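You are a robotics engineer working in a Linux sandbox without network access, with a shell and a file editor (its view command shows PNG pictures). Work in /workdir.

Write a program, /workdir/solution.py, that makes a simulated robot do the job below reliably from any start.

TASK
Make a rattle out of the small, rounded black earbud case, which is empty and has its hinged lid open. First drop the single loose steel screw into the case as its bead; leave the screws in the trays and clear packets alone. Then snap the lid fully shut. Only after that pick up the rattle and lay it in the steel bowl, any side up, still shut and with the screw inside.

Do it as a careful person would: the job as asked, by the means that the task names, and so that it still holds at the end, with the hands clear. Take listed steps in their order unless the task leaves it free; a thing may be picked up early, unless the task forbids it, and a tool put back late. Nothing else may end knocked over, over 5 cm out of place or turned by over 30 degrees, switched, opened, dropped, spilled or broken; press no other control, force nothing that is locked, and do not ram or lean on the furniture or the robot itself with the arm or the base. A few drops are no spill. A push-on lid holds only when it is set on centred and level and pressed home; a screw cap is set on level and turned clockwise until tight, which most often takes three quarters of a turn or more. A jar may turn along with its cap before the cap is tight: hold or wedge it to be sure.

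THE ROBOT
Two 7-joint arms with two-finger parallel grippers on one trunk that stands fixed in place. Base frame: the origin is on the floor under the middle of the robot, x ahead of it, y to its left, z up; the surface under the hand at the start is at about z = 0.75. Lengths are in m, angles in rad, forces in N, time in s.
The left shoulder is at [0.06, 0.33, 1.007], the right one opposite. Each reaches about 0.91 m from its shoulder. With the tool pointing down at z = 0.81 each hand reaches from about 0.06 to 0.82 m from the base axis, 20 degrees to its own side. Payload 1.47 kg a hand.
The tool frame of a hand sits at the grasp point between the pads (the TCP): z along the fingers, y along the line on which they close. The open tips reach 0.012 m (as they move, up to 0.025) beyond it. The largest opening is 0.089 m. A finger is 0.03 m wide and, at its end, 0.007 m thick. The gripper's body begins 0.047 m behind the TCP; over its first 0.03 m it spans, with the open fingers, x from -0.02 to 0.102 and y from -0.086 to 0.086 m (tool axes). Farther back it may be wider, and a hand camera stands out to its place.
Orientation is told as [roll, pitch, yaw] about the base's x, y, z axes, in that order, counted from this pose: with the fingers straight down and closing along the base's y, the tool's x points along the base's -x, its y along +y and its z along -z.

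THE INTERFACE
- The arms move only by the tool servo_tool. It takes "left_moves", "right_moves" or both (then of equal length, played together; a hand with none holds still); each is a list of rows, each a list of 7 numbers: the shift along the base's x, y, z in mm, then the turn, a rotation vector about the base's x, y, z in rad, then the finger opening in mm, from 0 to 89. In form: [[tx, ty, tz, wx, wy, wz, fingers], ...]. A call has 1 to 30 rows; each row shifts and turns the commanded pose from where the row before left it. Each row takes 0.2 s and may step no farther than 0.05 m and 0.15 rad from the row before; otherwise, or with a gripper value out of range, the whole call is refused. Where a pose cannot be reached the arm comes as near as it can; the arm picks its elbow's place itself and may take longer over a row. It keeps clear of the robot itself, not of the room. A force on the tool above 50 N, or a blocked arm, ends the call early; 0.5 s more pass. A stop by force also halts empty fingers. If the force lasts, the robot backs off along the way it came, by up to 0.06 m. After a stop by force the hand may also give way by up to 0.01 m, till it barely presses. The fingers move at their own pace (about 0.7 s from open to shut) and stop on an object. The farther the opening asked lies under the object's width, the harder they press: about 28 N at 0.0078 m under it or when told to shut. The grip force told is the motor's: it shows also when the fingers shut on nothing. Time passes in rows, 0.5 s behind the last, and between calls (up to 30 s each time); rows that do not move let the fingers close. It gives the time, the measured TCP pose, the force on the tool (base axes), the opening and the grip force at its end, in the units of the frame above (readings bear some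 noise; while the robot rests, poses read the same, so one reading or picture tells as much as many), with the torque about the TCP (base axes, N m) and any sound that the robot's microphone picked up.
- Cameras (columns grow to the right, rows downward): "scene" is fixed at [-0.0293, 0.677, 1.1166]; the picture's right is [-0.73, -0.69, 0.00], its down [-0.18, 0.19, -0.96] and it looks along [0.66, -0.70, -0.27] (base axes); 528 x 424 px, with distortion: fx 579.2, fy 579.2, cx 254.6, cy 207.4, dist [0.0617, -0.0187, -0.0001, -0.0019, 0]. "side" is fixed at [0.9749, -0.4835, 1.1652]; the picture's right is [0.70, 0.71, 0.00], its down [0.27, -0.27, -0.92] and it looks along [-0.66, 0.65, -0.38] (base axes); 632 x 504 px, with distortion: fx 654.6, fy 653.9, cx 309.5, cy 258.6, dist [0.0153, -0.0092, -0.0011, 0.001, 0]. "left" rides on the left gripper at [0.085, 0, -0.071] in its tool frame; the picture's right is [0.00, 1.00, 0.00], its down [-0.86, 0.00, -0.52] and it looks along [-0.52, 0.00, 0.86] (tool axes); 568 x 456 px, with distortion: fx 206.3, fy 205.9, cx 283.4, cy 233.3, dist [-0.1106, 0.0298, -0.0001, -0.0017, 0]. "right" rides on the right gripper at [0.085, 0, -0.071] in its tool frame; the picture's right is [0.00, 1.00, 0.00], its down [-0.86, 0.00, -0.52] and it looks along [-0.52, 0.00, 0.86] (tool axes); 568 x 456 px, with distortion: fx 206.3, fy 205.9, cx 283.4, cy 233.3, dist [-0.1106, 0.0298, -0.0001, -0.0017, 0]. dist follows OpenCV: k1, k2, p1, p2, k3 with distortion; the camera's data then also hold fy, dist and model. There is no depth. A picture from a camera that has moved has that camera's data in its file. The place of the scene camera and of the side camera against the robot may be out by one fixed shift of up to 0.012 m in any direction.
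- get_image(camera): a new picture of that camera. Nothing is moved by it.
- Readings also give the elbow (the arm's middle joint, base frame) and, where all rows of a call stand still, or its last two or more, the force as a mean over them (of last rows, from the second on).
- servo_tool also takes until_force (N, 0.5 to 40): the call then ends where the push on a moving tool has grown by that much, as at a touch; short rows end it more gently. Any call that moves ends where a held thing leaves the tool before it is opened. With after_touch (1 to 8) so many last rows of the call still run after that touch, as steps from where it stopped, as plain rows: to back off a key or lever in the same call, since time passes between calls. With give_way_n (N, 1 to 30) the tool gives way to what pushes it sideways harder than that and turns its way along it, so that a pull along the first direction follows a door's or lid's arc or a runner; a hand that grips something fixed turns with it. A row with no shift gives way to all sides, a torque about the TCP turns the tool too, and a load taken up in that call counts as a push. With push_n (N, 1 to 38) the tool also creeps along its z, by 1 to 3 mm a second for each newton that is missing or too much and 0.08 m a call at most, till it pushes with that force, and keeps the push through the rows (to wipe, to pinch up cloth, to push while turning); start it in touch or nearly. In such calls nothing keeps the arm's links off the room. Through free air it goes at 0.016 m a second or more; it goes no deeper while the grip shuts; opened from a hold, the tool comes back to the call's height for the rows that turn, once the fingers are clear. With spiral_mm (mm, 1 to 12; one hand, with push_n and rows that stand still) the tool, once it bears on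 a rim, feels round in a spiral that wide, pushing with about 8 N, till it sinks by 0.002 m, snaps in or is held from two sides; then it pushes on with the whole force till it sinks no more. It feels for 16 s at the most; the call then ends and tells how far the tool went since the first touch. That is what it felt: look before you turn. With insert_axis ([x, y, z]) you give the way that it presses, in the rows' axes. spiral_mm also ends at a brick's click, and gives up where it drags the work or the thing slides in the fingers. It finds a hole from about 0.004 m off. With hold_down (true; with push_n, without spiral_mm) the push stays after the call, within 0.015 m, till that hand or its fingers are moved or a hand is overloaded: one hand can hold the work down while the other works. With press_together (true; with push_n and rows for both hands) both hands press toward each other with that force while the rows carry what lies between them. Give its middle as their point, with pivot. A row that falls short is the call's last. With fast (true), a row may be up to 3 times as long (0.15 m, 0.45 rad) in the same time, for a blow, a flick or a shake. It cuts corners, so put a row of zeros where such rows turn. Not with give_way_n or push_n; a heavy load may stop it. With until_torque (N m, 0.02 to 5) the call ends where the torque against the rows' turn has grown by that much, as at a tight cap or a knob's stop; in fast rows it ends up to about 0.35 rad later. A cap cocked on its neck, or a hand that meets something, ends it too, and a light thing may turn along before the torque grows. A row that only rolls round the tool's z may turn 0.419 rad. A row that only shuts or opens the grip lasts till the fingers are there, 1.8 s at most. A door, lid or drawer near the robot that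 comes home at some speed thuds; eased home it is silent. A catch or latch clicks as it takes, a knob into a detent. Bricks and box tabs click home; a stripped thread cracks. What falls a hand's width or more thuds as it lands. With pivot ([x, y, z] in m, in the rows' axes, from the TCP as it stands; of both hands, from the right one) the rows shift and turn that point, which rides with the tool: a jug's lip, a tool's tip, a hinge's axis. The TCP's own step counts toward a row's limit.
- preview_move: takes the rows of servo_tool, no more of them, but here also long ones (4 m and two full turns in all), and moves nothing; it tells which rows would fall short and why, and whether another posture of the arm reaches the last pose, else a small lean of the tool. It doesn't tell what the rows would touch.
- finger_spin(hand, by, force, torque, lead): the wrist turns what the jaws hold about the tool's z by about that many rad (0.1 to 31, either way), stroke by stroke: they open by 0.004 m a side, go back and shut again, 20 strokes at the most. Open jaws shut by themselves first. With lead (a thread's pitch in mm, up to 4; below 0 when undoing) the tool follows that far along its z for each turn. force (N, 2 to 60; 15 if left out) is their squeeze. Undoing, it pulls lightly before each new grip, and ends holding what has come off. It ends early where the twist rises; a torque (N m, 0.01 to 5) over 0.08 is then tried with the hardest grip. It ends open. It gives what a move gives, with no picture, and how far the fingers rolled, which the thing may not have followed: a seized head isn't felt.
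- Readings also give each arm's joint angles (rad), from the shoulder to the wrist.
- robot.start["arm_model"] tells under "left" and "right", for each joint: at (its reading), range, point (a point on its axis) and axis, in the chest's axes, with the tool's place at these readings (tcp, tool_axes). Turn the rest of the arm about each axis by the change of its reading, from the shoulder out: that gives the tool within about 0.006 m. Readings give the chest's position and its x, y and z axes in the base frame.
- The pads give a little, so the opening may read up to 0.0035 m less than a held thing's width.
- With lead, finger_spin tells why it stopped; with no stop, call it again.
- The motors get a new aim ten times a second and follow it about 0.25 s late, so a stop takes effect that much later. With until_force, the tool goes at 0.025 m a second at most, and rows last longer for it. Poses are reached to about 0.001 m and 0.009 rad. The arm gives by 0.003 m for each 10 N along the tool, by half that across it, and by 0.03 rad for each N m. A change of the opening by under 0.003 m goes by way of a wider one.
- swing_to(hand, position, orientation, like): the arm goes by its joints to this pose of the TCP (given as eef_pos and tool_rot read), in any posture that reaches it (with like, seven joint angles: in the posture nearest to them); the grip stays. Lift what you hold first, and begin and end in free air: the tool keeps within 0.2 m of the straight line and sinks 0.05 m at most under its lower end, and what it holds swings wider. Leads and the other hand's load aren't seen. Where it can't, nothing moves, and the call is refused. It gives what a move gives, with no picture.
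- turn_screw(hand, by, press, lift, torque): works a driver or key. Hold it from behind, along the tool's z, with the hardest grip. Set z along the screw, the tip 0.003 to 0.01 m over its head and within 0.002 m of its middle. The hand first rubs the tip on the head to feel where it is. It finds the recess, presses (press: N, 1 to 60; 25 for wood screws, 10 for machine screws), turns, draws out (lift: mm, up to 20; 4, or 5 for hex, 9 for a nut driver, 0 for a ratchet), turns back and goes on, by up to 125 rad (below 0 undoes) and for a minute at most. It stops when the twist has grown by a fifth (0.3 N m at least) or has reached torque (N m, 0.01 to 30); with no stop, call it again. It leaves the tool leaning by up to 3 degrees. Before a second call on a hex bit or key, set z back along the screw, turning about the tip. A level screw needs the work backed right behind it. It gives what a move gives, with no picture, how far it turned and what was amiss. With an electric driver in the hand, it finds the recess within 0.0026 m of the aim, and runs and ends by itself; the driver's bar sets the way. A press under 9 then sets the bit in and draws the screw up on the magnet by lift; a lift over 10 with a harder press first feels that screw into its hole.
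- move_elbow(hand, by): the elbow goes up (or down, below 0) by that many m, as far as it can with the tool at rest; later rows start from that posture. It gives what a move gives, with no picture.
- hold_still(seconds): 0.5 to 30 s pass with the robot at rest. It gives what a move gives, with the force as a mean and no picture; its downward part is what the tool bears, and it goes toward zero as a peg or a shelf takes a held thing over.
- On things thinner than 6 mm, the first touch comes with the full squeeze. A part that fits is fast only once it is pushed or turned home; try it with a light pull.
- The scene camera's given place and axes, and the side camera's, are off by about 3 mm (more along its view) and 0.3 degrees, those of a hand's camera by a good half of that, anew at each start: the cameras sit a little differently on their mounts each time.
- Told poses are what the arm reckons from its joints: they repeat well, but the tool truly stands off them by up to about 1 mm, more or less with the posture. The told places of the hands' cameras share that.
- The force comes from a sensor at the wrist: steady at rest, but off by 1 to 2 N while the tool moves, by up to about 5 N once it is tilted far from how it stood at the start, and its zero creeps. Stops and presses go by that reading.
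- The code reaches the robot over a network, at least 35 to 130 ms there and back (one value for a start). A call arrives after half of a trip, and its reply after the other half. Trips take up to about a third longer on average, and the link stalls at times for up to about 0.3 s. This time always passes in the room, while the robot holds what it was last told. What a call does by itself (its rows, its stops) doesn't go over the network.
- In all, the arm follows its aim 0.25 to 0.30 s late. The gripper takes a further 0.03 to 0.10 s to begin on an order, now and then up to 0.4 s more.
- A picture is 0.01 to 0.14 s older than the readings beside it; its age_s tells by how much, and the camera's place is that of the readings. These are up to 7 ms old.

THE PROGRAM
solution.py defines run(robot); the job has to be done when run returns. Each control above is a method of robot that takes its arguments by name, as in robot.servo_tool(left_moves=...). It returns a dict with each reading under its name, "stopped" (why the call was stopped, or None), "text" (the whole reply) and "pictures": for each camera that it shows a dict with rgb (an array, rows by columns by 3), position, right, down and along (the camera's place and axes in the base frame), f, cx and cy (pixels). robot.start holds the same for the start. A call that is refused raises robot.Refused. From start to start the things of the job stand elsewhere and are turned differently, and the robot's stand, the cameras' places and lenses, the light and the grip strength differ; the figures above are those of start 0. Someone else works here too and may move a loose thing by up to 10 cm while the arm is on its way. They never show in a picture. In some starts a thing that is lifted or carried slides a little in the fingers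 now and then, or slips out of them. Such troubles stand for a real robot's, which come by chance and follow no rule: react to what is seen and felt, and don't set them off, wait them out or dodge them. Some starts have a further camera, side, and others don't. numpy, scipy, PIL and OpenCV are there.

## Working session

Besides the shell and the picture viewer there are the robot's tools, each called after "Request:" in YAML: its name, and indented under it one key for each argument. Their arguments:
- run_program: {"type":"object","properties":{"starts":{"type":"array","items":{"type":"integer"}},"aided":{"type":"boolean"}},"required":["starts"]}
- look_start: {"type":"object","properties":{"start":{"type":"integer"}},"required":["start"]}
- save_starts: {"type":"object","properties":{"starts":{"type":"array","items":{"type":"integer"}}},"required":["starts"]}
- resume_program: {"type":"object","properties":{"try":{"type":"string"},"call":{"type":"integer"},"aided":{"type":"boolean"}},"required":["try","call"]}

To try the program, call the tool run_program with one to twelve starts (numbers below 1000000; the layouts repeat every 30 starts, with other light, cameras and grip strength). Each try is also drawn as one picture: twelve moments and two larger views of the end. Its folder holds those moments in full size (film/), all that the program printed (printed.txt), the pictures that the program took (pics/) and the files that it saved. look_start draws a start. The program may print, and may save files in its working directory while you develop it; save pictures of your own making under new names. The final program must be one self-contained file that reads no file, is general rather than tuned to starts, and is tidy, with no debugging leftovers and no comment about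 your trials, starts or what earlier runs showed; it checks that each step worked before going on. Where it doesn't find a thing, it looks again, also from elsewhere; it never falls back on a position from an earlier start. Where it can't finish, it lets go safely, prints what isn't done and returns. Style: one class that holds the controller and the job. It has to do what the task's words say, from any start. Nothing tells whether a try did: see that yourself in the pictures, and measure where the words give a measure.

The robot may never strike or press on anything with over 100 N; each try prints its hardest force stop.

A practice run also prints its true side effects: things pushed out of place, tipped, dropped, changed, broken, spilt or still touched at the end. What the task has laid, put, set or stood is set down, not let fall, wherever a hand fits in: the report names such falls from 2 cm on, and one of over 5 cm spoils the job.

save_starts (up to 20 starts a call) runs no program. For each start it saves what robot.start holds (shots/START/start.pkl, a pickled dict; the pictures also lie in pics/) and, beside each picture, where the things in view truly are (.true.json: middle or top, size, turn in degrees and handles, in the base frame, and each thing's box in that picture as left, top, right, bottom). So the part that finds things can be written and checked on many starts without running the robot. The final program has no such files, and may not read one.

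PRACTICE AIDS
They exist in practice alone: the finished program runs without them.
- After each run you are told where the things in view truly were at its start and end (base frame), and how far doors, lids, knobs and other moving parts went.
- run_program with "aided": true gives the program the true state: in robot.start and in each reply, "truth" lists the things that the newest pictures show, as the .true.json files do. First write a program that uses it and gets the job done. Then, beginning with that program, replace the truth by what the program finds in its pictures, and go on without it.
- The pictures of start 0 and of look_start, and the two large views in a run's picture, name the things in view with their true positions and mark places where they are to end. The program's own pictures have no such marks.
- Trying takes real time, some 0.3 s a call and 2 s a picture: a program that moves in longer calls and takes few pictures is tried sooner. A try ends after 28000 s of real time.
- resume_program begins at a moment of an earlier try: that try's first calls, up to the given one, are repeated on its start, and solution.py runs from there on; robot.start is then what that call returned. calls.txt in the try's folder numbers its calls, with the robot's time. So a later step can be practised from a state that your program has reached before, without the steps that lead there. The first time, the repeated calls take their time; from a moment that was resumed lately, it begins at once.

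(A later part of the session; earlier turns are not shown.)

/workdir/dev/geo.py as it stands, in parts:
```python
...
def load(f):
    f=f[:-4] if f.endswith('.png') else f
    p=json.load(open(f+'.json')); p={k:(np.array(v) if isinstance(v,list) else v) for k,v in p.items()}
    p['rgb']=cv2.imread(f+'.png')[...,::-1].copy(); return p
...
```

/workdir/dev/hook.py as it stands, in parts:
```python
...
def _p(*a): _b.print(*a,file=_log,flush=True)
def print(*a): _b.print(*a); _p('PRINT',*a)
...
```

```bash
cd /workdir && wc -l final.py && cat final.py | head -520
```

```text
742 final.py
"""Makes a rattle: drops the loose screw into the earbud case, shuts its lid and lays it in the bowl.

Things are found with the hand cameras. Pictures are resampled into top views, in which the outlines
of the case and the bowl and the bright bar of the screw are matched. Every step begins with a fresh
look from straight above, which also checks the step before it.

Lengths are in m and angles in rad, except where a name or a docstring says mm. The case's own axes
are u, along its hinge, and v, toward its hinge. The fingers always point straight down.
"""
import math
from types import SimpleNamespace

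import cv2
import numpy as np
from scipy import ndimage
from scipy.spatial.transform import Rotation

# Heights.
TABLE = 0.75
CASE_TOP = TABLE + 0.017
SHUT_TOP = CASE_TOP + 0.010
OPEN_LID_TOP = CASE_TOP + 0.042
BOWL_RIM = TABLE + 0.046
CARRY_HEIGHT = TABLE + 0.105
SURVEY_HEIGHT = TABLE + 0.18
PARK_HEIGHT = TABLE + 0.25

# The robot.
SIDE = {"left": 1, "right": -1}
SHOULDER = {hand: np.array([0.06, 0.33 * side]) for hand, side in SIDE.items()}
PARK = {hand: np.array([0.36, 0.42 * side]) for hand, side in SIDE.items()}
REACH = 0.71
EASY_REACH = 0.66
FINGERTIP = 0.025
CAMERA_OFFSET = 0.085
MAX_ROWS = 30

# The wells of the case, from its middle.
WELL_U = 0.0108
WELLS_HALF = np.array([0.0200, 0.0140])

# The two holds on the screw: the turn of the fingers' width against it, and the openings in mm with
# which they come, hold and let go. By its ends it is held more surely, but the hand needs more room.
# After a miss they take turns.
BY_ENDS = SimpleNamespace(turn=math.pi / 2, wide=27, tight=15, loose=21.5)
BY_SIDES = SimpleNamespace(turn=0.0, wide=20, tight=0, loose=13)

# The scores from which a match is worth a close look, and from which a close look is believed.
LIKELY = {"case": 0.40, "bowl": 0.35, "screw": 2.5}
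SURE = {"case": 0.62, "bowl": 0.42, "screw": 5.0}

# What is added to a picture's values before their logarithm is taken, against the grain in the dark.
BLACK_LEVEL = 20

# Where the cameras look from to see the whole bench, and from where they look again, lower down.
SURVEY_SPOTS = [(0.47, 0.17), (0.63, 0.17), (0.63, -0.15), (0.47, -0.15)]
SECOND_SPOTS = [(x, y) for y in (-0.36, -0.18, 0.0, 0.18, 0.36) for x in (0.40, 0.53, 0.66)]

MAX_STEPS = 16


class RattleJob:
    """The arm controller, the vision and the steps of the job."""

    def __init__(self, robot):
        self.robot = robot
        self.reading = robot.start
        self.hand = None
        self.opening_mm = {hand: robot.start[hand + "_finger_gap"] * 1000 for hand in SIDE}
        self.camera_error = {}
        self.place = {}
        self.empty_case = None
        self.holds = [BY_ENDS, BY_SIDES]
        self.screw_missed = False
        self.screw_inside = False
        self.lid_home = False
        self.in_bowl = False

        body = self.outline(-27.5, 27, 20, 8, 19)
        wells = [self.outline(-18.7, -3, 12.7, 2, 2), self.outline(3, 18.7, 12.7, 2, 2)]
        lid_edge = self.edge_points([(-18, 35.3), (18, 35.3)])
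        self.case_wall = body[:, 0]
        self.open_shape = [(CASE_TOP, np.vstack([body, *wells])), (OPEN_LID_TOP, lid_edge)]
        lying = [(CASE_TOP + 0.002, self.outline(-28, 28, 21, 8, 20))]
        self.shut_shapes = [lying, [(TABLE + 0.030, self.side_outline(27.5))], [(TABLE + 0.040, self.side_outline(21))]]
        self.bowl_shape = [(BOWL_RIM, self.outline(-59.5, 59.5, 59.5, 59.5, 59.5))]

    # ------------------------------------------------------------------ the job

    def run(self):
        try:
            self.prepare_arms()
            self.survey()
            self.work()
        except (RuntimeError, self.robot.Refused) as trouble:
            print(f"Stopped: {trouble}.")
        try:
            self.clear_hands()
        except (RuntimeError, self.robot.Refused) as trouble:
            print(f"The hands could not be cleared: {trouble}.")
        steps = {"the screw is not in the case": self.screw_inside,
                 "the lid is not shut": self.lid_home,
                 "the rattle is not in the bowl": self.in_bowl}
        undone = [text for text, done in steps.items() if not done]
        print(f"Not done: {'; '.join(undone)}." if undone else "The rattle lies shut in the bowl.")

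    def work(self):
        """Looks at the case and takes the step that its state calls for, until the job is done."""
        for _ in range(MAX_STEPS):
            case = self.find("case")
            if case.open and self.lid_home:
                self.screw_inside = self.lid_home = False
            if not self.screw_inside:
                self.load_screw(case)
            elif not self.lid_home:
                self.shut_lid(case)
            elif self.lies_in_bowl(case):
                self.in_bowl = True
                return
            else:
                self.carry_rattle()
        raise RuntimeError("too many steps had to be repeated")

    def load_screw(self, case):
        """Unless the screw is seen inside, takes it from the bench or the rim and drops it into a well."""
        if not case.open:
            raise RuntimeError("the case is shut without the screw")
        screw = self.screw_on_case(case)
        if screw is None:
            self.empty_case = case
            screw = self.find_for_trip("screw", case.xy)
        elif screw.inside:
            self.screw_inside = True
            return
        way_out = self.way_out(screw, case)
        self.screw_missed = False
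        if way_out is not None:
            self.drag_screw(screw, way_out)
            return
        relay = self.relay_spot(screw.xy, case.xy)
        hold = self.hold_for(screw, case)
        self.pinch(screw.xy, screw.ground, screw.turn + hold.turn, hold.wide, hold.tight)
        self.rise()
        if not self.holding():
            print("The screw did not come up with the fingers.")
            self.screw_missed = True
            self.holds.reverse()
        elif relay is not None:
            self.put_down("screw", relay)
        else:
            self.drop_screw(hold)

    def way_out(self, screw, case):
        """The direction away from what keeps the fingers from the screw; None if nothing does."""
        if screw.ground != TABLE:
            return None
        from_wall = min(complex(*(screw.xy - case.xy)) - self.case_wall * np.exp(1j * case.turn), key=abs)
        if abs(from_wall) < 0.026:
            return float(np.angle(from_wall))
        if not self.screw_missed:
            return None
        view = self.top_view(screw.picture, screw.xy, TABLE, 0.028, 0.001)[0]
        y, x = np.mgrid[-28:29, -28:29]
        ring = (np.hypot(x, y) > 11) & (np.hypot(x, y) < 28)
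        odd = ring & (np.linalg.norm(view - np.median(view[ring], 0), axis=2) > 0.6)
        return math.atan2(-y[odd].sum(), -x[odd].sum()) if odd.sum() > 0.03 * ring.sum() else None

    def drag_screw(self, screw, direction):
        """Takes the screw with the edge of the fingers and draws it out to where they fit round it."""
        start = screw.xy + 0.011 * self.heading(direction)
        self.pinch(start, TABLE, direction, BY_ENDS.wide, 0)
        self.move(start + 0.025 * self.heading(direction), self.position()[2] + 0.004, step=0.005, until_force=4)
        self.let_go("screw", BY_ENDS.wide)

    def hold_for(self, screw, case):
        """The hold whose turn it is, unless the other one keeps the knuckles better off the lid and the bowl."""
        obstacles = [(case.xy + 0.030 * self.heading(case.turn + math.pi / 2), 0.025)]
        if "bowl" in self.place:
            obstacles.append((self.place["bowl"], 0.055))

        def room(hold):
            knuckle = 0.030 * self.heading(screw.turn + hold.turn + math.pi / 2)
            return min(np.linalg.norm(screw.xy + side * knuckle - xy) - radius
                       for side in (-1, 1) for xy, radius in obstacles)

        first, other = self.holds
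        return first if room(first) > min(0.012, room(other)) else other

    def pinch(self, xy, ground, axis, wide_mm, tight_mm):
        """Sets the fingertips on the ground, their width along an axis, and closes them there."""
        self.move(xy, CARRY_HEIGHT, self.yaw_along(xy, axis), wide_mm)
        self.move(xy, ground + FINGERTIP + 0.04)
        touched = self.touch_down(xy, ground + FINGERTIP, force=2)
        self.move(xy, touched - 0.0015)
        self.grip(tight_mm)

    def drop_screw(self, hold):
        """Lets the screw go just over the well at the case's flat end, a little off from the lid."""
        case = self.find_in_passing("case")
        if case is not None and case.open and self.reaches(self.hand, case.xy):
            self.empty_case = case
            well = case.xy - WELL_U * self.heading(case.turn) - 0.0025 * self.heading(case.turn + math.pi / 2)
            self.move(well, CARRY_HEIGHT, self.yaw_along(well, case.turn + math.pi / 2 + hold.turn))
            if self.holding():
                self.move(well, CASE_TOP + FINGERTIP + 0.020)
                self.move(well, CASE_TOP + FINGERTIP + 0.006, step=0.004, until_force=2)
                self.let_go("screw", hold.loose)
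                return
        self.abandon_carry("screw")

    def shut_lid(self, case):
        """Sweeps the lid over from behind with shut fingers, then feels that it lies flat."""
        v = self.heading(case.turn + math.pi / 2)
        level = CASE_TOP + FINGERTIP
        behind = case.xy + 0.055 * v
        self.move(behind, CARRY_HEIGHT, self.yaw_along(case.xy, case.turn), opening_mm=0)
        self.move(behind, level + 0.030, step=0.005, until_force=3)
        for ahead, height in ((0.010, 0.030), (0.002, 0.028), (-0.002, 0.020)):
            self.move(case.xy + ahead * v, level + height, step=0.005)
        touched = self.touch_down(case.xy - 0.002 * v, SHUT_TOP + FINGERTIP, force=2.5)
        self.lid_home = abs(touched - SHUT_TOP - FINGERTIP) < 0.005
        self.rise()

    def carry_rattle(self):
        """Takes the shut case across its width and lays it on the bottom of the bowl."""
        bowl = self.find("bowl")
        case = self.find_for_trip("case", bowl.xy)
        if case.open:
            return
        relay = self.relay_spot(case.xy, bowl.xy)
        if not self.pick_case(case):
            print("The case did not come up with the fingers.")
        elif relay is not None:
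            self.put_down("case", relay)
        else:
            self.lay_in_bowl()

    def pick_case(self, case):
        middle = case.xy - 0.002 * self.heading(case.turn)
        height = TABLE + FINGERTIP + 0.004
        self.move(middle, CARRY_HEIGHT, self.yaw_along(middle, case.turn), opening_mm=66)
        self.move(middle, height + 0.035)
        if not self.move(middle, height, step=0.005, until_force=4):
            if self.position()[2] > height + 0.013:
                self.rise()
                return False
            self.move(middle, self.position()[2] + 0.002)
        self.grip(0)
        self.rise()
        return self.holding()

    def lay_in_bowl(self):
        """Sets the case down in the bowl; if it bears on something higher up, lifts it and looks again."""
        for _ in range(3):
            bowl = self.find_in_passing("bowl")
            if bowl is None or not self.reaches(self.hand, bowl.xy):
                break
            self.move(bowl.xy, CARRY_HEIGHT)
            if not self.holding():
                break
            self.move(bowl.xy, BOWL_RIM + FINGERTIP + 0.015)
            touched = self.touch_down(bowl.xy, TABLE + FINGERTIP + 0.010, force=2.5)
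            if touched < TABLE + FINGERTIP + 0.030 or not self.holding():
                self.let_go("case")
                return
            self.rise()
        self.abandon_carry("case")

    def lies_in_bowl(self, case):
        bowls = self.detect("bowl", case.picture, case.xy, 0.035)
        return bool(bowls) and bowls[0].score > SURE["bowl"]

    def put_down(self, thing, xy):
        """Sets what the hand holds down on the bench."""
        self.move(xy, CARRY_HEIGHT)
        if self.holding():
            self.touch_down(xy, TABLE + FINGERTIP, force=2)
        self.let_go(thing)

    def let_go(self, thing, opening_mm=None):
        self.place[thing] = self.position()[:2]
        self.grip(self.gap() * 1000 + 8 if opening_mm is None else opening_mm)
        self.rise()

    def abandon_carry(self, thing):
        """Notes where the thing slipped out; if it is still held, sets it down where it came from."""
        if self.holding():
            self.put_down(thing, self.place[thing])
        else:
            print(f"The {thing} slipped out of the fingers.")
            self.place[thing] = self.position()[:2]

    def relay_spot(self, start, goal):
        """None if the hand reaches the goal; else the barest spot by the way that both hands reach."""
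        if self.reaches(self.hand, goal):
            return None
        spots = [xy - (nearer, 0) for xy in np.linspace(start, goal, 30) for nearer in (0, 0.04, 0.08)]
        spots = [xy for xy in spots if all(self.reaches(hand, xy, REACH - 0.02) for hand in SIDE)]
        if not spots:
            raise RuntimeError("the things lie too far apart to be reached")
        picture = self.look(np.mean(spots, 0), height=SURVEY_HEIGHT)
        self.move(self.position()[:2], CARRY_HEIGHT)
        return min(spots, key=lambda xy: self.top_view(picture, xy, TABLE, 0.07, 0.002)[0].std((0, 1)).sum())

    # ---------------------------------------------------------------- searching

    def survey(self):
        """Looks over the whole bench and keeps the likeliest place of each thing."""
        best = dict(LIKELY)
        for spot in map(np.array, SURVEY_SPOTS):
            self.use(self.nearer_hand(spot))
            picture = self.look(spot, height=SURVEY_HEIGHT)
            for thing in best:
                for guess in self.guesses(thing, picture, spot)[:1]:
                    if guess.score > best[thing]:
                        best[thing], self.place[thing] = guess.score, guess.xy

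    def find(self, thing):
        """Sights a thing from straight above: at its last place, else around that, else anywhere."""
        views = [(spot, SURVEY_HEIGHT) for spot in SURVEY_SPOTS]
        again = [(spot, CARRY_HEIGHT + 0.02) for spot in SECOND_SPOTS]
        if thing in self.place:
            last = self.place[thing]
            found = self.examine(thing, last)
            if found:
                return found
            for group in (views, again):
                group.sort(key=lambda view: np.linalg.norm(view[0] - last))
            views.insert(0, (last, SURVEY_HEIGHT - 0.02))
        for group in (views, again):
            tried = []
            for spot, height in group:
                if not self.use_hand_at(spot):
                    continue
                for guess in self.guesses(thing, self.look(spot, height=height), spot):
                    if all(np.linalg.norm(guess.xy - xy) > 0.015 for xy in tried):
                        tried.append(guess.xy)
                        found = self.examine(thing, guess.xy)
                        if found:
                            return found
        raise RuntimeError(f"the {thing} was not found")

    def find_for_trip(self, thing, goal):
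        """Sights a thing with the hand that is best placed to take it to the goal."""
        found = self.find(thing)
        able = [hand for hand in SIDE if self.reaches(hand, found.xy)]
        if not able:
            raise RuntimeError(f"the {thing} is out of reach")
        stretch = {hand: max(np.linalg.norm(xy - SHOULDER[hand]) for xy in (found.xy, goal)) for hand in able}
        best = min(able, key=stretch.get)
        if best != self.hand and stretch.get(self.hand, math.inf) > EASY_REACH:
            self.use(best)
            found = self.find(thing)
        return found

    def find_in_passing(self, thing):
        """Sights the goal of a carry on the way to it; None if it is gone or the load is lost."""
        last = self.place[thing]
        x, y = self.position()[:2] - last
        yaw = self.yaw_near(last, math.atan2(y, x))
        for spot in (last + 0.07 * back * self.heading(yaw) for back in (0, -1, 1)):
            for _ in range(4):
                picture = self.look(spot, yaw)
                if not self.holding():
                    return None
                found = self.sighting(thing, picture, spot)
                if found and np.linalg.norm(found.xy - spot) < 0.006:
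                    self.place[thing] = found.xy
                    return found
                guesses = [found] if found else self.guesses(thing, picture, spot)
                if not guesses or np.linalg.norm(guesses[0].xy - last) > 0.13:
                    break
                spot = guesses[0].xy
        return None

    def examine(self, thing, xy):
        """Centres a camera over what seems to be the thing; None if that is something else."""
        if not self.use_hand_at(xy):
            return None
        for _ in range(4):
            found = self.sighting(thing, self.look(xy), xy)
            if found is None:
                return None
            centred = np.linalg.norm(found.xy - xy) < 0.010
            xy = found.xy
            if centred and self.hand not in self.camera_error:
                found = self.calibrate(thing, found)
            if centred and found:
                self.place[thing] = found.xy
                return found
        return None

    def calibrate(self, thing, first):
        """Measures the hand camera's offset, which turns with the tool, by a second, turned look."""
        yaw = first.picture["yaw"] + math.radians(105) * SIDE[self.hand]
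        second = self.sighting(thing, self.look(first.xy, yaw), first.xy)
        if second is None:
            return None
        turned = np.exp(1j * first.picture["yaw"]) - np.exp(1j * second.picture["yaw"])
        error = complex(*(first.xy - second.xy)) / turned
        if abs(error) > 0.006:
            return None
        self.camera_error[self.hand] = error
        return self.sighting(thing, self.corrected(first.picture), first.xy)

    def look(self, xy, yaw=None, height=CARRY_HEIGHT):
        """Takes a picture with the working hand's camera straight above a spot."""
        if yaw is None:
            yaw = self.bearing(xy) + math.pi
        self.move(xy + CAMERA_OFFSET * self.heading(yaw), height, yaw)
        picture = dict(self.robot.get_image(camera=self.hand)["pictures"][self.hand])
        picture["yaw"] = self.reading[self.hand + "_tool_rot"][2]
        return self.corrected(picture)

    def corrected(self, picture):
        error = self.camera_error.get(self.hand, 0j) * np.exp(1j * picture["yaw"])
        return dict(picture, position=np.array(picture["position"]) - [error.real, error.imag, 0])

    # ------------------------------------------------------------------- vision

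    def guesses(self, thing, picture, centre):
        """The few places in a whole picture where the thing may be, the likeliest first."""
        kept = []
        for guess in self.detect(thing, picture, np.asarray(centre), (0.2, 0.3)):
            if guess.score > LIKELY[thing] and all(np.linalg.norm(guess.xy - other.xy) > 0.015 for other in kept):
                kept.append(guess)
        return kept[:3]

    def sighting(self, thing, picture, centre):
        """The thing's exact pose, if a close picture shows it near the given centre."""
        found = self.detect(thing, picture, centre, 0.04)
        if not found:
            return None
        best = found[0]
        if thing == "screw":
            best = self.find_screws(picture, best.xy, 0.004, 0.0005, 5)[0]
            best.ground = TABLE
        elif thing == "case":
            opened = self.refine(picture, self.open_shape, best.xy)
            shut = (self.refine(picture, shape, found[0].xy) for shape in self.shut_shapes)
            best = opened if opened.score > SURE["case"] else max(shut, key=lambda match: match.score)
            best.open = best is opened
        best.picture = picture
        return best if best.score > SURE[thing] else None

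    def detect(self, thing, picture, centre, half):
        """Rough poses of the thing within half of the centre, the best match first."""
        if thing == "screw":
            found = self.find_screws(picture, centre, half, 0.001, 10)
            return [guess for guess in found if np.linalg.norm(guess.xy - self.place.get("case", 0)) > 0.023]
        if thing == "bowl":
            return self.find_shapes(picture, self.bowl_shape, centre, half, 0.001, [0.0])
        turns = np.radians(np.arange(0, 360, 7.5))
        shapes = [self.open_shape[:1]] + (self.shut_shapes if self.screw_inside else [])
        found = [guess for shape in shapes for guess in self.find_shapes(picture, shape, centre, half, 0.00125, turns)]
        return sorted((guess for guess in found if self.is_black(picture, guess)), key=lambda guess: -guess.score)

    def is_black(self, picture, guess):
        view = self.top_view(picture, guess.xy, SHUT_TOP, (0.019, 0.011), 0.001, guess.turn)[0]
        return np.exp(np.percentile(view.max(2), 25)) - BLACK_LEVEL < 115

    def refine(self, picture, shape, xy):
        best = SimpleNamespace(xy=xy, turn=0.0, score=0.0)
        for half, step, degrees in ((0.012, 0.001, range(0, 360, 6)), (0.003, 0.0005, range(-6, 7))):
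            found = self.find_shapes(picture, shape, best.xy, half, step, best.turn + np.radians(degrees))
            best = found[0] if found else best
        return best

    def screw_on_case(self, case):
        """The screw, if it was let go there and lies in or on the case: what is brighter than before."""
        empty = self.empty_case
        miss = np.linalg.norm(self.place["screw"] - empty.xy) if empty else math.inf
        if miss > 0.05:
            return None
        case = self.sighting("case", self.look(case.xy, self.yaw_near(case.xy, empty.picture["yaw"])), case.xy) or case
        step, half = 0.0004, np.array([0.028, 0.021])
        now, before = (self.top_view(seen.picture, seen.xy, CASE_TOP, half, step, seen.turn)[0][..., 2].copy()
                       for seen in (case, empty))
        before = self.aligned(before, now)
        gain = now - cv2.dilate(before, np.ones((3, 3), np.uint8)) - np.median(now - before)
        edge = self.outline(-26, 25, 19, 8, 19)[:, 0]
        top = cv2.fillPoly(np.zeros(gain.shape, np.uint8), [np.int32((np.c_[edge.real, edge.imag] + half) / step)], 1)
        labels, count = ndimage.label(gain * top > 0.25)
        if count == 0:
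            return None
        brightest = 1 + np.argmax(ndimage.sum(gain ** 2, labels, range(1, count + 1)))
        points = np.argwhere(labels == brightest)[:, ::-1] * step - half
        inside = bool(np.all(abs(points) < WELLS_HALF))
        if len(points) * step ** 2 < (8e-6 if inside and miss < 0.015 else 25e-6):
            return None
        u, v = points.mean(0)
        axis = np.linalg.svd(points - (u, v), full_matrices=False)[2][0]
        return SimpleNamespace(xy=case.xy + u * self.heading(case.turn) + v * self.heading(case.turn + math.pi / 2),
                               turn=case.turn + math.atan2(axis[1], axis[0]), ground=CASE_TOP, inside=inside)

    @staticmethod
    def aligned(view, target):
        """A view, shifted and turned by the little that makes it cover the target."""
        warp = np.eye(2, 3, dtype=np.float32)
        try:
            warp = cv2.findTransformECC(target, view, warp.copy(), cv2.MOTION_EUCLIDEAN, (3, 30, 1e-4), None, 5)[1]
        except cv2.error:
            return view
        return cv2.warpAffine(view, warp, view.shape[::-1], flags=cv2.INTER_LINEAR | cv2.WARP_INVERSE_MAP,
                              borderMode=cv2.BORDER_REPLICATE)

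    def find_screws(self, picture, centre, half, step, degrees):
        """Bars of a screw's size that are brighter or less brown than all around them, on a plain ground."""
        mm = 0.001 / step
        margin = round(30 * mm)
        view, seen = self.top_view(picture, centre, TABLE + 0.003, np.add(half, margin * step), step)
        steely = 3 * view[..., 2] - 2 * view[..., 0]
        soft = cv2.GaussianBlur(steely, (0, 0), 0.8 * mm)
        y, x = np.mgrid[-margin:margin + 1, -margin:margin + 1] / mm
        near = np.s_[margin // 2:-(margin // 2), margin // 2:-(margin // 2)]
        turns, contrasts = np.radians(np.arange(0, 180, degrees)), []
        for turn in turns:
            along = (x * math.cos(turn) + y * math.sin(turn))[near]
            across = (y * math.cos(turn) - x * math.sin(turn))[near]
            ring = abs(np.hypot(np.maximum(abs(along) - 8.5, 0), across) - 5.5) < 0.7 / mm
```

```bash
cd /workdir && sed -n 520,742p final.py
```

```text
            ring = abs(np.hypot(np.maximum(abs(along) - 8.5, 0), across) - 5.5) < 0.7 / mm
            around = cv2.dilate(soft, np.uint8(ring))
            kernels = [np.exp(-((along - offset) / 2.8) ** 4 - across ** 2) for offset in (-6, 0, 6)]
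            thirds = [cv2.filter2D(steely, -1, kernel / kernel.sum()) - around for kernel in kernels]
            least = np.min(thirds, 0)
            contrasts.append(np.minimum((least + np.mean(thirds, 0)) / 2, 3 * least))
        levels = np.uint8(np.clip((soft - 2) * 60, 0, 255))
        detail = cv2.absdiff(levels, cv2.medianBlur(levels, 2 * round(6 * mm) + 1)) / 60
        ground = (np.hypot(x, y) > 12) & (np.hypot(x, y) < 28)
        roughness = cv2.filter2D(detail, -1, ground / ground.sum())
        seen = cv2.erode(np.uint8(seen), np.ones((round(18 * mm),) * 2, np.uint8))
        scores = np.array(contrasts) * seen / (roughness + 0.02)
        return self.peaks(scores[:, margin:-margin, margin:-margin], turns, centre, step)

    def find_shapes(self, picture, shape, centre, half, step, turns):
        """Poses at which the picture's edges run along a shape: a list of (height, edge points)."""
        margin = round(max(abs(edge[:, 0]).max() for _, edge in shape) / step) + 1
        count = sum(len(edge) for _, edge in shape)
        scores = 0
        for height, edge in shape:
            view, seen = self.top_view(picture, centre, height, np.add(half, margin * step), step)
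            field = self.edge_field(view, step) * seen[..., None]
            layers = []
            for turn in turns:
                cells = np.round(edge[:, 0] * np.exp(1j * turn) / step) + margin * (1 + 1j)
                kernel = np.zeros((2 * margin + 1,) * 2, complex)
                np.add.at(kernel, (cells.imag.astype(int), cells.real.astype(int)), edge[:, 1] * np.exp(2j * turn))
                kernel = np.float32(np.dstack([kernel.real, kernel.imag])) / count
                layers.append(cv2.matchTemplate(field, kernel, cv2.TM_CCORR))
            scores = scores + np.array(layers)
        return self.peaks(scores, turns, centre, step)

    @staticmethod
    def peaks(scores, turns, centre, step):
        """The best separate poses in a stack of score maps, one map for each turn."""
        best = scores.max(0)
        cells = np.argwhere(best == ndimage.maximum_filter(best, 2 * round(0.015 / step) + 1))
        cells = cells[np.argsort(-best[tuple(cells.T)])[:5]]
        middle = (np.array(best.shape) - 1) / 2
        return [SimpleNamespace(xy=centre + step * (cell - middle)[::-1], score=float(best[tuple(cell)]),
                                turn=float(turns[scores[:, cell[0], cell[1]].argmax()])) for cell in cells]

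    @staticmethod
    def edge_field(view, step):
        """Edge normals as vectors of twice their angle, of length near 1 where the edge is distinct."""
        smooth = cv2.GaussianBlur(view, (0, 0), max(0.6, 0.0006 / step))
        slope = (cv2.Sobel(smooth, -1, 1, 0) + 1j * cv2.Sobel(smooth, -1, 0, 1)) * (0.001 / step / 8)
        field = (slope ** 2).mean(2)
        field /= abs(field) + 0.025 ** 2
        return cv2.GaussianBlur(np.float32(np.dstack([field.real, field.imag])), (0, 0), 0.8)

    @classmethod
    def top_view(cls, picture, centre, height, half, step, turn=0.0):
        """A picture's log brightness resampled on a level grid, and the cells that it shows."""
        columns, rows = np.round(np.broadcast_to(half, 2) / step).astype(int)
        v, u = np.mgrid[-rows:rows + 1, -columns:columns + 1] * step
        xy = centre + u[..., None] * cls.heading(turn) + v[..., None] * cls.heading(turn + math.pi / 2)
        rays = np.dstack([xy, np.full_like(u, height)]) - picture["position"]
        depth = np.maximum(rays @ picture["along"], 0.001)
        a, b = rays @ picture["right"] / depth, rays @ picture["down"] / depth
        k1, k2, p1, p2, k3 = picture["dist"]
        r2 = np.minimum(a * a + b * b, 9.0)
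        radial = 1 + r2 * (k1 + r2 * (k2 + r2 * k3))
        column = picture["cx"] + picture["f"] * (a * radial + 2 * p1 * a * b + p2 * (r2 + 2 * a * a))
        row = picture["cy"] + picture["fy"] * (b * radial + p1 * (r2 + 2 * b * b) + 2 * p2 * a * b)
        rgb = np.float32(picture["rgb"])
        view = cv2.remap(rgb, np.float32(column), np.float32(row), cv2.INTER_CUBIC, borderMode=cv2.BORDER_REPLICATE)
        clear_of_fingers = b < 0.07
        seen = (column > 1) & (column < rgb.shape[1] - 2) & (row > 1) & clear_of_fingers
        return np.log(np.maximum(view, 0) + BLACK_LEVEL), seen

    @classmethod
    def outline(cls, u_low, u_high, half_v, radius_low, radius_high):
        """The edge points of a rounded rectangle, given in mm with a corner radius for each end."""
        corners = [(u_high - radius_high, half_v - radius_high, radius_high),
                   (u_low + radius_low, half_v - radius_low, radius_low),
                   (u_low + radius_low, radius_low - half_v, radius_low),
                   (u_high - radius_high, radius_high - half_v, radius_high)]
        path = [(u, v) + radius * cls.heading(angle) for quarter, (u, v, radius) in enumerate(corners)
                for angle in np.linspace(quarter, quarter + 1, 9) * math.pi / 2]
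        return cls.edge_points(path + path[:1])

    @classmethod
    def side_outline(cls, half_length):
        """The edge points of the shut case when it stands on a side: its outline and the lid's seam."""
        seam = [cls.edge_points([(3 - half_length, v), (half_length - 3, v)]) for v in (-1.5, -3.5)]
        return np.vstack([cls.outline(-half_length, half_length, 13.5, 4, 4), *seam])

    @staticmethod
    def edge_points(path_mm):
        """Even points along a path: rows of their place and their squared normal, as complex numbers."""
        corners = np.array(path_mm) @ [1, 1j]
        lengths = np.r_[0, np.cumsum(abs(np.diff(corners)))]
        points = np.interp(np.arange(0, lengths[-1], 0.5), lengths, corners)
        tangents = np.diff(points)
        return np.c_[(points[1:] + points[:-1]) / 2000, -(tangents / abs(tangents)) ** 2]

    # ------------------------------------------------------------------- motion

    def prepare_arms(self):
        """Parks both arms with the elbow up and the wrist in the middle of its range."""
        for hand, side in SIDE.items():
            self.hand = hand
            bearing = self.bearing(PARK[hand])
            try:
                self.reading = self.robot.swing_to(
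                    hand=hand, position=[*map(float, PARK[hand]), PARK_HEIGHT],
                    orientation=[0.0, 0.0, math.remainder(bearing + math.pi, math.tau)],
                    like=[-side * bearing, 0.0, 0.0, 2.0, 0.0, 1.3, 0.0])
            except self.robot.Refused:
                self.park()
            self.grip(0)
        self.hand = None

    def use(self, hand):
        """Makes this the working hand; the other one is parked out of its way."""
        if self.hand not in (None, hand):
            self.park()
        self.hand = hand

    def use_hand_at(self, xy):
        """Keeps the working hand if it reaches the spot, else changes; False if neither can look there."""
        if not self.reaches(self.hand, xy):
            self.use(self.nearer_hand(xy))
        return self.reaches(self.hand, xy, REACH + CAMERA_OFFSET)

    def park(self):
        self.move(self.position()[:2], max(self.position()[2], SURVEY_HEIGHT - 0.03))
        self.move(PARK[self.hand], PARK_HEIGHT, self.bearing(PARK[self.hand]) + math.pi)

    def clear_hands(self):
        if self.hand is None:
            return
        if self.holding():
            thing = "case" if self.screw_inside else "screw"
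            self.rise()
            self.put_down(thing, self.place[thing])
        self.park()

    def move(self, xy, height, yaw=None, opening_mm=None, step=0.035, **guard):
        """Moves the working hand in a straight line; False if a stop ended the move early."""
        if opening_mm is not None:
            self.opening_mm[self.hand] = opening_mm
        while True:
            start = self.position()
            roll, pitch, start_yaw = self.reading[self.hand + "_tool_rot"]
            shift = np.array([*xy, height]) - start
            turn = 0.0
            if yaw is not None:
                turn = self.unwound(xy, yaw) - self.unwound(start[:2], start_yaw)
            count = max(1, math.ceil(np.linalg.norm(shift) / step), math.ceil(abs(turn) / 0.13))
            rows = np.tile([*shift / count * 1000, 0, 0, turn / count, self.opening_mm[self.hand]],
                           (min(count, MAX_ROWS), 1))
            lean = Rotation.from_euler("z", start_yaw).apply([roll, pitch, 0])
            rows[0, 3:5] = np.clip(-lean[:2], -0.04, 0.04)
            self.reading = self.robot.servo_tool(**{self.hand + "_moves": rows.tolist()}, **guard)
            if self.reading["stopped"]:
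                return False
            if count <= MAX_ROWS or np.linalg.norm(self.position() - start) < 0.001:
                return True

    def touch_down(self, xy, expected, force):
        """Sinks until the hand or its load touches, and gives the height; an early touch is felt twice."""
        for _ in range(2):
            self.move(xy, expected - 0.010, step=0.003, until_force=force)
            if self.position()[2] < expected + 0.005:
                break
        return self.position()[2]

    def rise(self):
        xy = self.position()[:2]
        if not self.move(xy, CARRY_HEIGHT, step=0.015):
            self.move(xy, CARRY_HEIGHT)

    def grip(self, opening_mm):
        self.opening_mm[self.hand] = opening_mm
        row = [0.0] * 6 + [float(opening_mm)]
        self.reading = self.robot.servo_tool(**{self.hand + "_moves": [row]})

    def holding(self):
        lost = "left the tool" in (self.reading["stopped"] or "")
        return self.gap() * 1000 > self.opening_mm[self.hand] + 1 and not lost

    def gap(self):
        return self.reading[self.hand + "_finger_gap"]

    def position(self):
        return np.array(self.reading[self.hand + "_eef_pos"])

    def bearing(self, xy):
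        """The direction from the working hand's shoulder to a spot."""
        x, y = xy - SHOULDER[self.hand]
        return math.atan2(y, x)

    def unwound(self, xy, yaw):
        """A yaw, counted the way the wrist turns: within one turn from the bearing."""
        return self.bearing(xy) + (yaw - self.bearing(xy)) % math.tau

    def yaw_along(self, xy, axis):
        """Of the two yaws that set the fingers' width along an axis, the easier one for the wrist."""
        easiest = self.bearing(xy) + math.pi
        return easiest + math.remainder(axis - easiest, math.pi)

    def yaw_near(self, xy, wish):
        """The yaw nearest to the wished one that keeps the wrist well within its range."""
        easiest = self.bearing(xy) + math.pi
        return easiest + float(np.clip(math.remainder(wish - easiest, math.tau), -1.9, 1.9))

    @staticmethod
    def reaches(hand, xy, reach=REACH):
        return np.linalg.norm(xy - SHOULDER[hand]) <= reach

    @staticmethod
    def nearer_hand(xy):
        return "left" if xy[1] > 0 else "right"

    @staticmethod
    def heading(angle):
        return np.array([math.cos(angle), math.sin(angle)])


def run(robot):
    RattleJob(robot).run()
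```

View /workdir/runs/027_start3299/film.png

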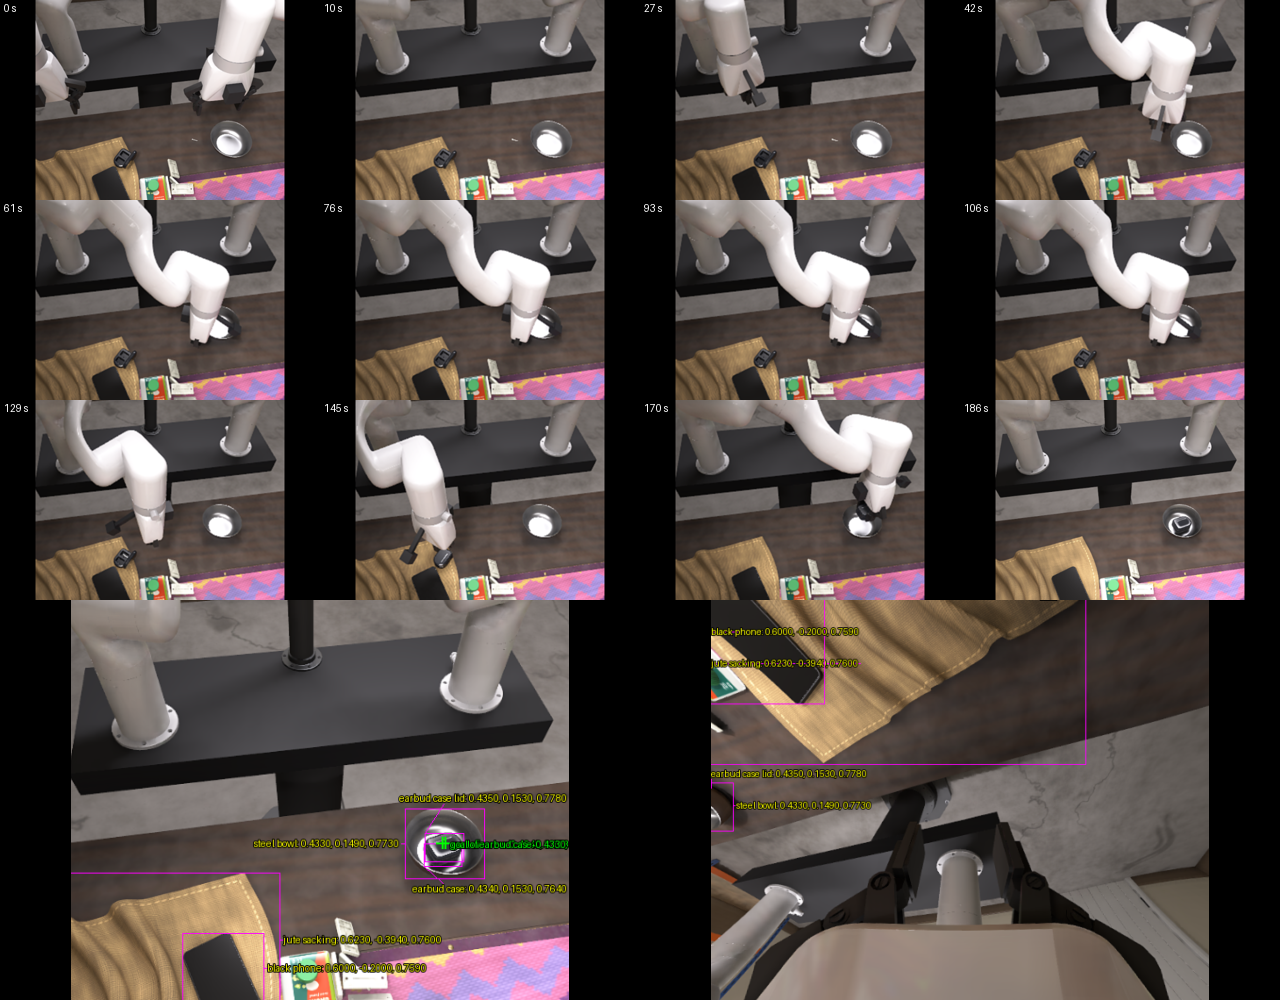

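```bash
cd /workdir && cat dev/hook.py && cat dev/build.sh && cat dev/x5.py && cat dev/summ.py
```

```text
# ---- dev hooks
import pickle as _pk, time as _time, builtins as _b
_log=open('log.txt','w'); _L=[]
def _p(*a): _b.print(*a,file=_log,flush=True)
def print(*a): _b.print(*a); _p('PRINT',*a)
_N={'case':'earbud case','screw':'screw','bowl':'steel bowl'}
class _Proxy:
    def __init__(s,r): s._r=r; s.start=r.start; s.Refused=r.Refused; s.n=0; s.T={}; s.job=None; s._u(r.start)
    def _u(s,r):
        for t in r.get('truth',[]) or []: s.T[t['name']]=t
    def __getattr__(s,name):
        f=getattr(s._r,name)
        def call(**k):
            r=f(**k); s.n+=1; s._u(r); h=s.job.hand
            import inspect
            who='>'.join(x.function for x in inspect.stack(0)[1:5][::-1] if x.function not in('run','w','work'))
            if name=='get_image':
                _L.append(dict(tag=who,cam=k['camera'],n=s.n,T={q:s.T[q] for q in s.T if q in(*_N.values(),'earbud case lid')})); _pk.dump(_L,open('log.pkl','wb')); _p(s.n,'PIC',who)
            elif h+'_eef_pos' in r:
                extra=[l[:110] for l in r['text'].split('\n') if not l.startswith(('clock','left_','right_','chest','left joints','right joints','truth'))]
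                _p(s.n,'%.1f'%r['clock'],h[0],who,r[h+'_eef_pos'],r[h+'_tool_rot'],'F',r[h+'_wrist_force'],'gap',r[h+'_finger_gap'],'J',np.round(r[h+'_joint angles'],1).tolist(),extra or '')
            return r
        return call
class _Dev(RattleJob):
    def sighting(s,thing,picture,centre):
        f=super().sighting(thing,picture,centre); t=s.robot.T.get(_N[thing])
        if f is None: _p('   SIGHT',thing,None,np.round(centre,3),t and t['centre'])
        else: _p('   SIGHT',thing,np.round(f.xy,4),'%.0f'%math.degrees(f.turn),'score %.2f'%f.score,getattr(f,'open',''),*(['ERR',np.round(1000*(f.xy-t['centre'][:2]),1),'%.0f'%((math.degrees(f.turn)-t['yaw']+90)%180-90)] if t else []))
        return f
    def guesses(s,thing,picture,centre):
        g=super().guesses(thing,picture,centre); t=s.robot.T.get(_N[thing])
        _p('   GUESS',thing,[(np.round(q.xy,3).tolist(),round(q.score,2)) for q in g],t and t['centre']); return g
    def screw_on_case(s,case):
        f=super().screw_on_case(case); t=s.robot.T.get('screw'); _p('   ONCASE',f,t and t['centre'],s.camera_error); return f
_JOB=_Dev
def run(robot):
    r=_Proxy(robot); r.job=_JOB(r); r.job.run()
#!/bin/sh
cd /workdir; cat final.py dev/hook.py "$@" > solution.py; python -m py_compile solution.py && echo built
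class _X(_Dev):
    def hold_for(s,screw,case):
        h=super().hold_for(screw,case); _p('PRINT hold',h.wide); return h
    def screw_on_case(s,case):
        f=super().screw_on_case(case); T=s.robot.T
        if f is not None:
            c=T['earbud case']; a=math.radians(c['yaw']); d=np.array(T['screw']['centre'][:2])-c['centre'][:2]
            _p('PRINT in u%.0f v%.0f z%.3f y%.0f'%(1000*d@s.heading(a),1000*d@s.heading(a+math.pi/2),T['screw']['centre'][2],c['yaw']))
        return f
_JOB=_X
import sys,glob,re,os
for d in sorted(glob.glob('/workdir/runs/'+sys.argv[1]),key=lambda s:(s.split('_')[0],int(s.split('start')[-1].split('_')[0]))):
    if not os.path.exists(d+'/log.txt'): continue
    L=open(d+'/log.txt').read().split('\n')
    sc={'case':[],'screw':[],'bowl':[]}; err=[]; notes=[]
    for l in L:
        m=re.match(r'\s+SIGHT (\w+) .*score ([\d.]+)',l)
        if m: sc[m[1]].append(float(m[2]))
        m=re.search(r'ERR \[\s*(\S+)\s+(\S+?)\s*\]',l)
        if m: err.append(max(abs(float(m[1])),abs(float(m[2]))))
        m=re.match(r'\s+SIGHT (\w+) None',l)
        if m: notes.append('no-'+m[1])
        if l.startswith('PRINT'): notes.append(l[6:40])
        if 'left the tool' in l: notes.append('SLIP@'+l.split()[0]+' '+l.split()[3])
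        elif 'reach' in l.split("[")[-1] or 'blocked' in l: notes.append('SHORT@'+l.split()[0])
    print(os.path.basename(d),'calls',max(int(l.split()[0]) for l in L if l[:1].isdigit()),' '.join('%s %.2f'%(k,min(v)) for k,v in sc.items() if v),'err %.1f'%max(err or [0]),'click' if any('click' in l for l in L) else 'NOCLICK',notes)
```

```bash
cd /workdir && python - <<'E'
from PIL import Image, ImageDraw
import glob,json
fs=sorted(glob.glob('runs/027_start3299/pics/0[1-8]*_right.png'))
ims=[]
for f in fs[:13]:
    j=json.load(open(f[:-3]+'json'))
    print(f[-13:],[round(x,3) for x in j['position']])
    im=Image.open(f).convert('RGB').crop((100,0,468,280))
    ImageDraw.Draw(im).text((4,4),f[-13:],fill=(255,255,0))
    ims.append(im)
W=4
s=Image.new('RGB',(368*W,280*((len(ims)+W-1)//W)))
for i,im in enumerate(ims): s.paste(im,(368*(i%W),280*(i//W)))
s.save('dev/s3299.png')
E
```

```text
016_right.png [0.63, -0.149, 1.001]
019_right.png [0.469, -0.151, 1.002]
021_right.png [0.497, -0.165, 0.925]
024_right.png [0.496, -0.165, 0.926]
026_right.png [0.465, 0.058, 0.925]
038_right.png [0.498, -0.167, 0.926]
040_right.png [0.467, 0.061, 0.926]
051_right.png [0.498, -0.166, 0.927]
053_right.png [0.468, 0.067, 0.925]
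065_right.png [0.5, -0.166, 0.926]
067_right.png [0.467, 0.069, 0.925]
077_right.png [0.499, -0.166, 0.926]
080_right.png [0.467, 0.068, 0.925]
```

View /workdir/dev/s3299.png

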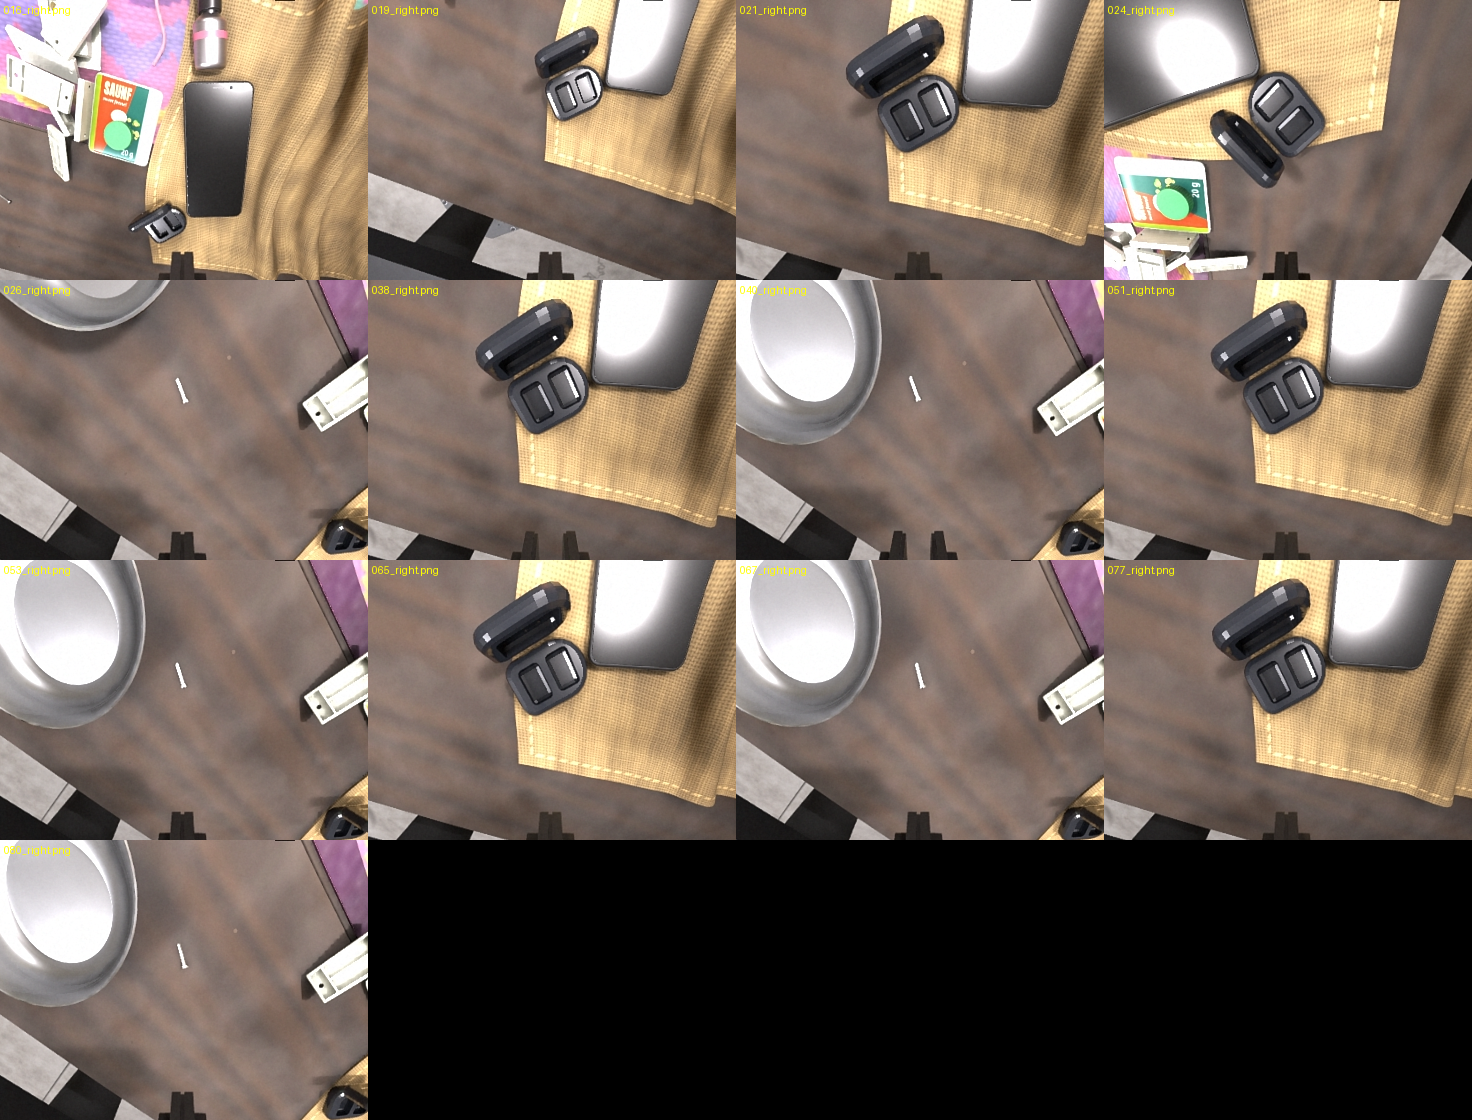

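```bash
cd /workdir && cat > dev/x14.py <<'E'
class _X(_Dev):
    def hold_for(s,screw,case):
        h=super().hold_for(screw,case); _p('PRINT hold',h.wide); return h
    def move(s,*a,**k):
        r=super().move(*a,**k)
        t=s.robot.T.get('steel bowl'); q=s.robot.T.get('screw')
        _p('     bowl',t and (t['centre'],t['yaw']),'screw',q and (q['centre'],q['yaw']))
        return r
    def pinch(s,*a,**k):
        s.robot.get_image(camera='scene')
        super().pinch(*a,**k)
        s.robot.get_image(camera='scene')
_JOB=_X
E
sh dev/build.sh dev/x14.py
```

```text
built
```

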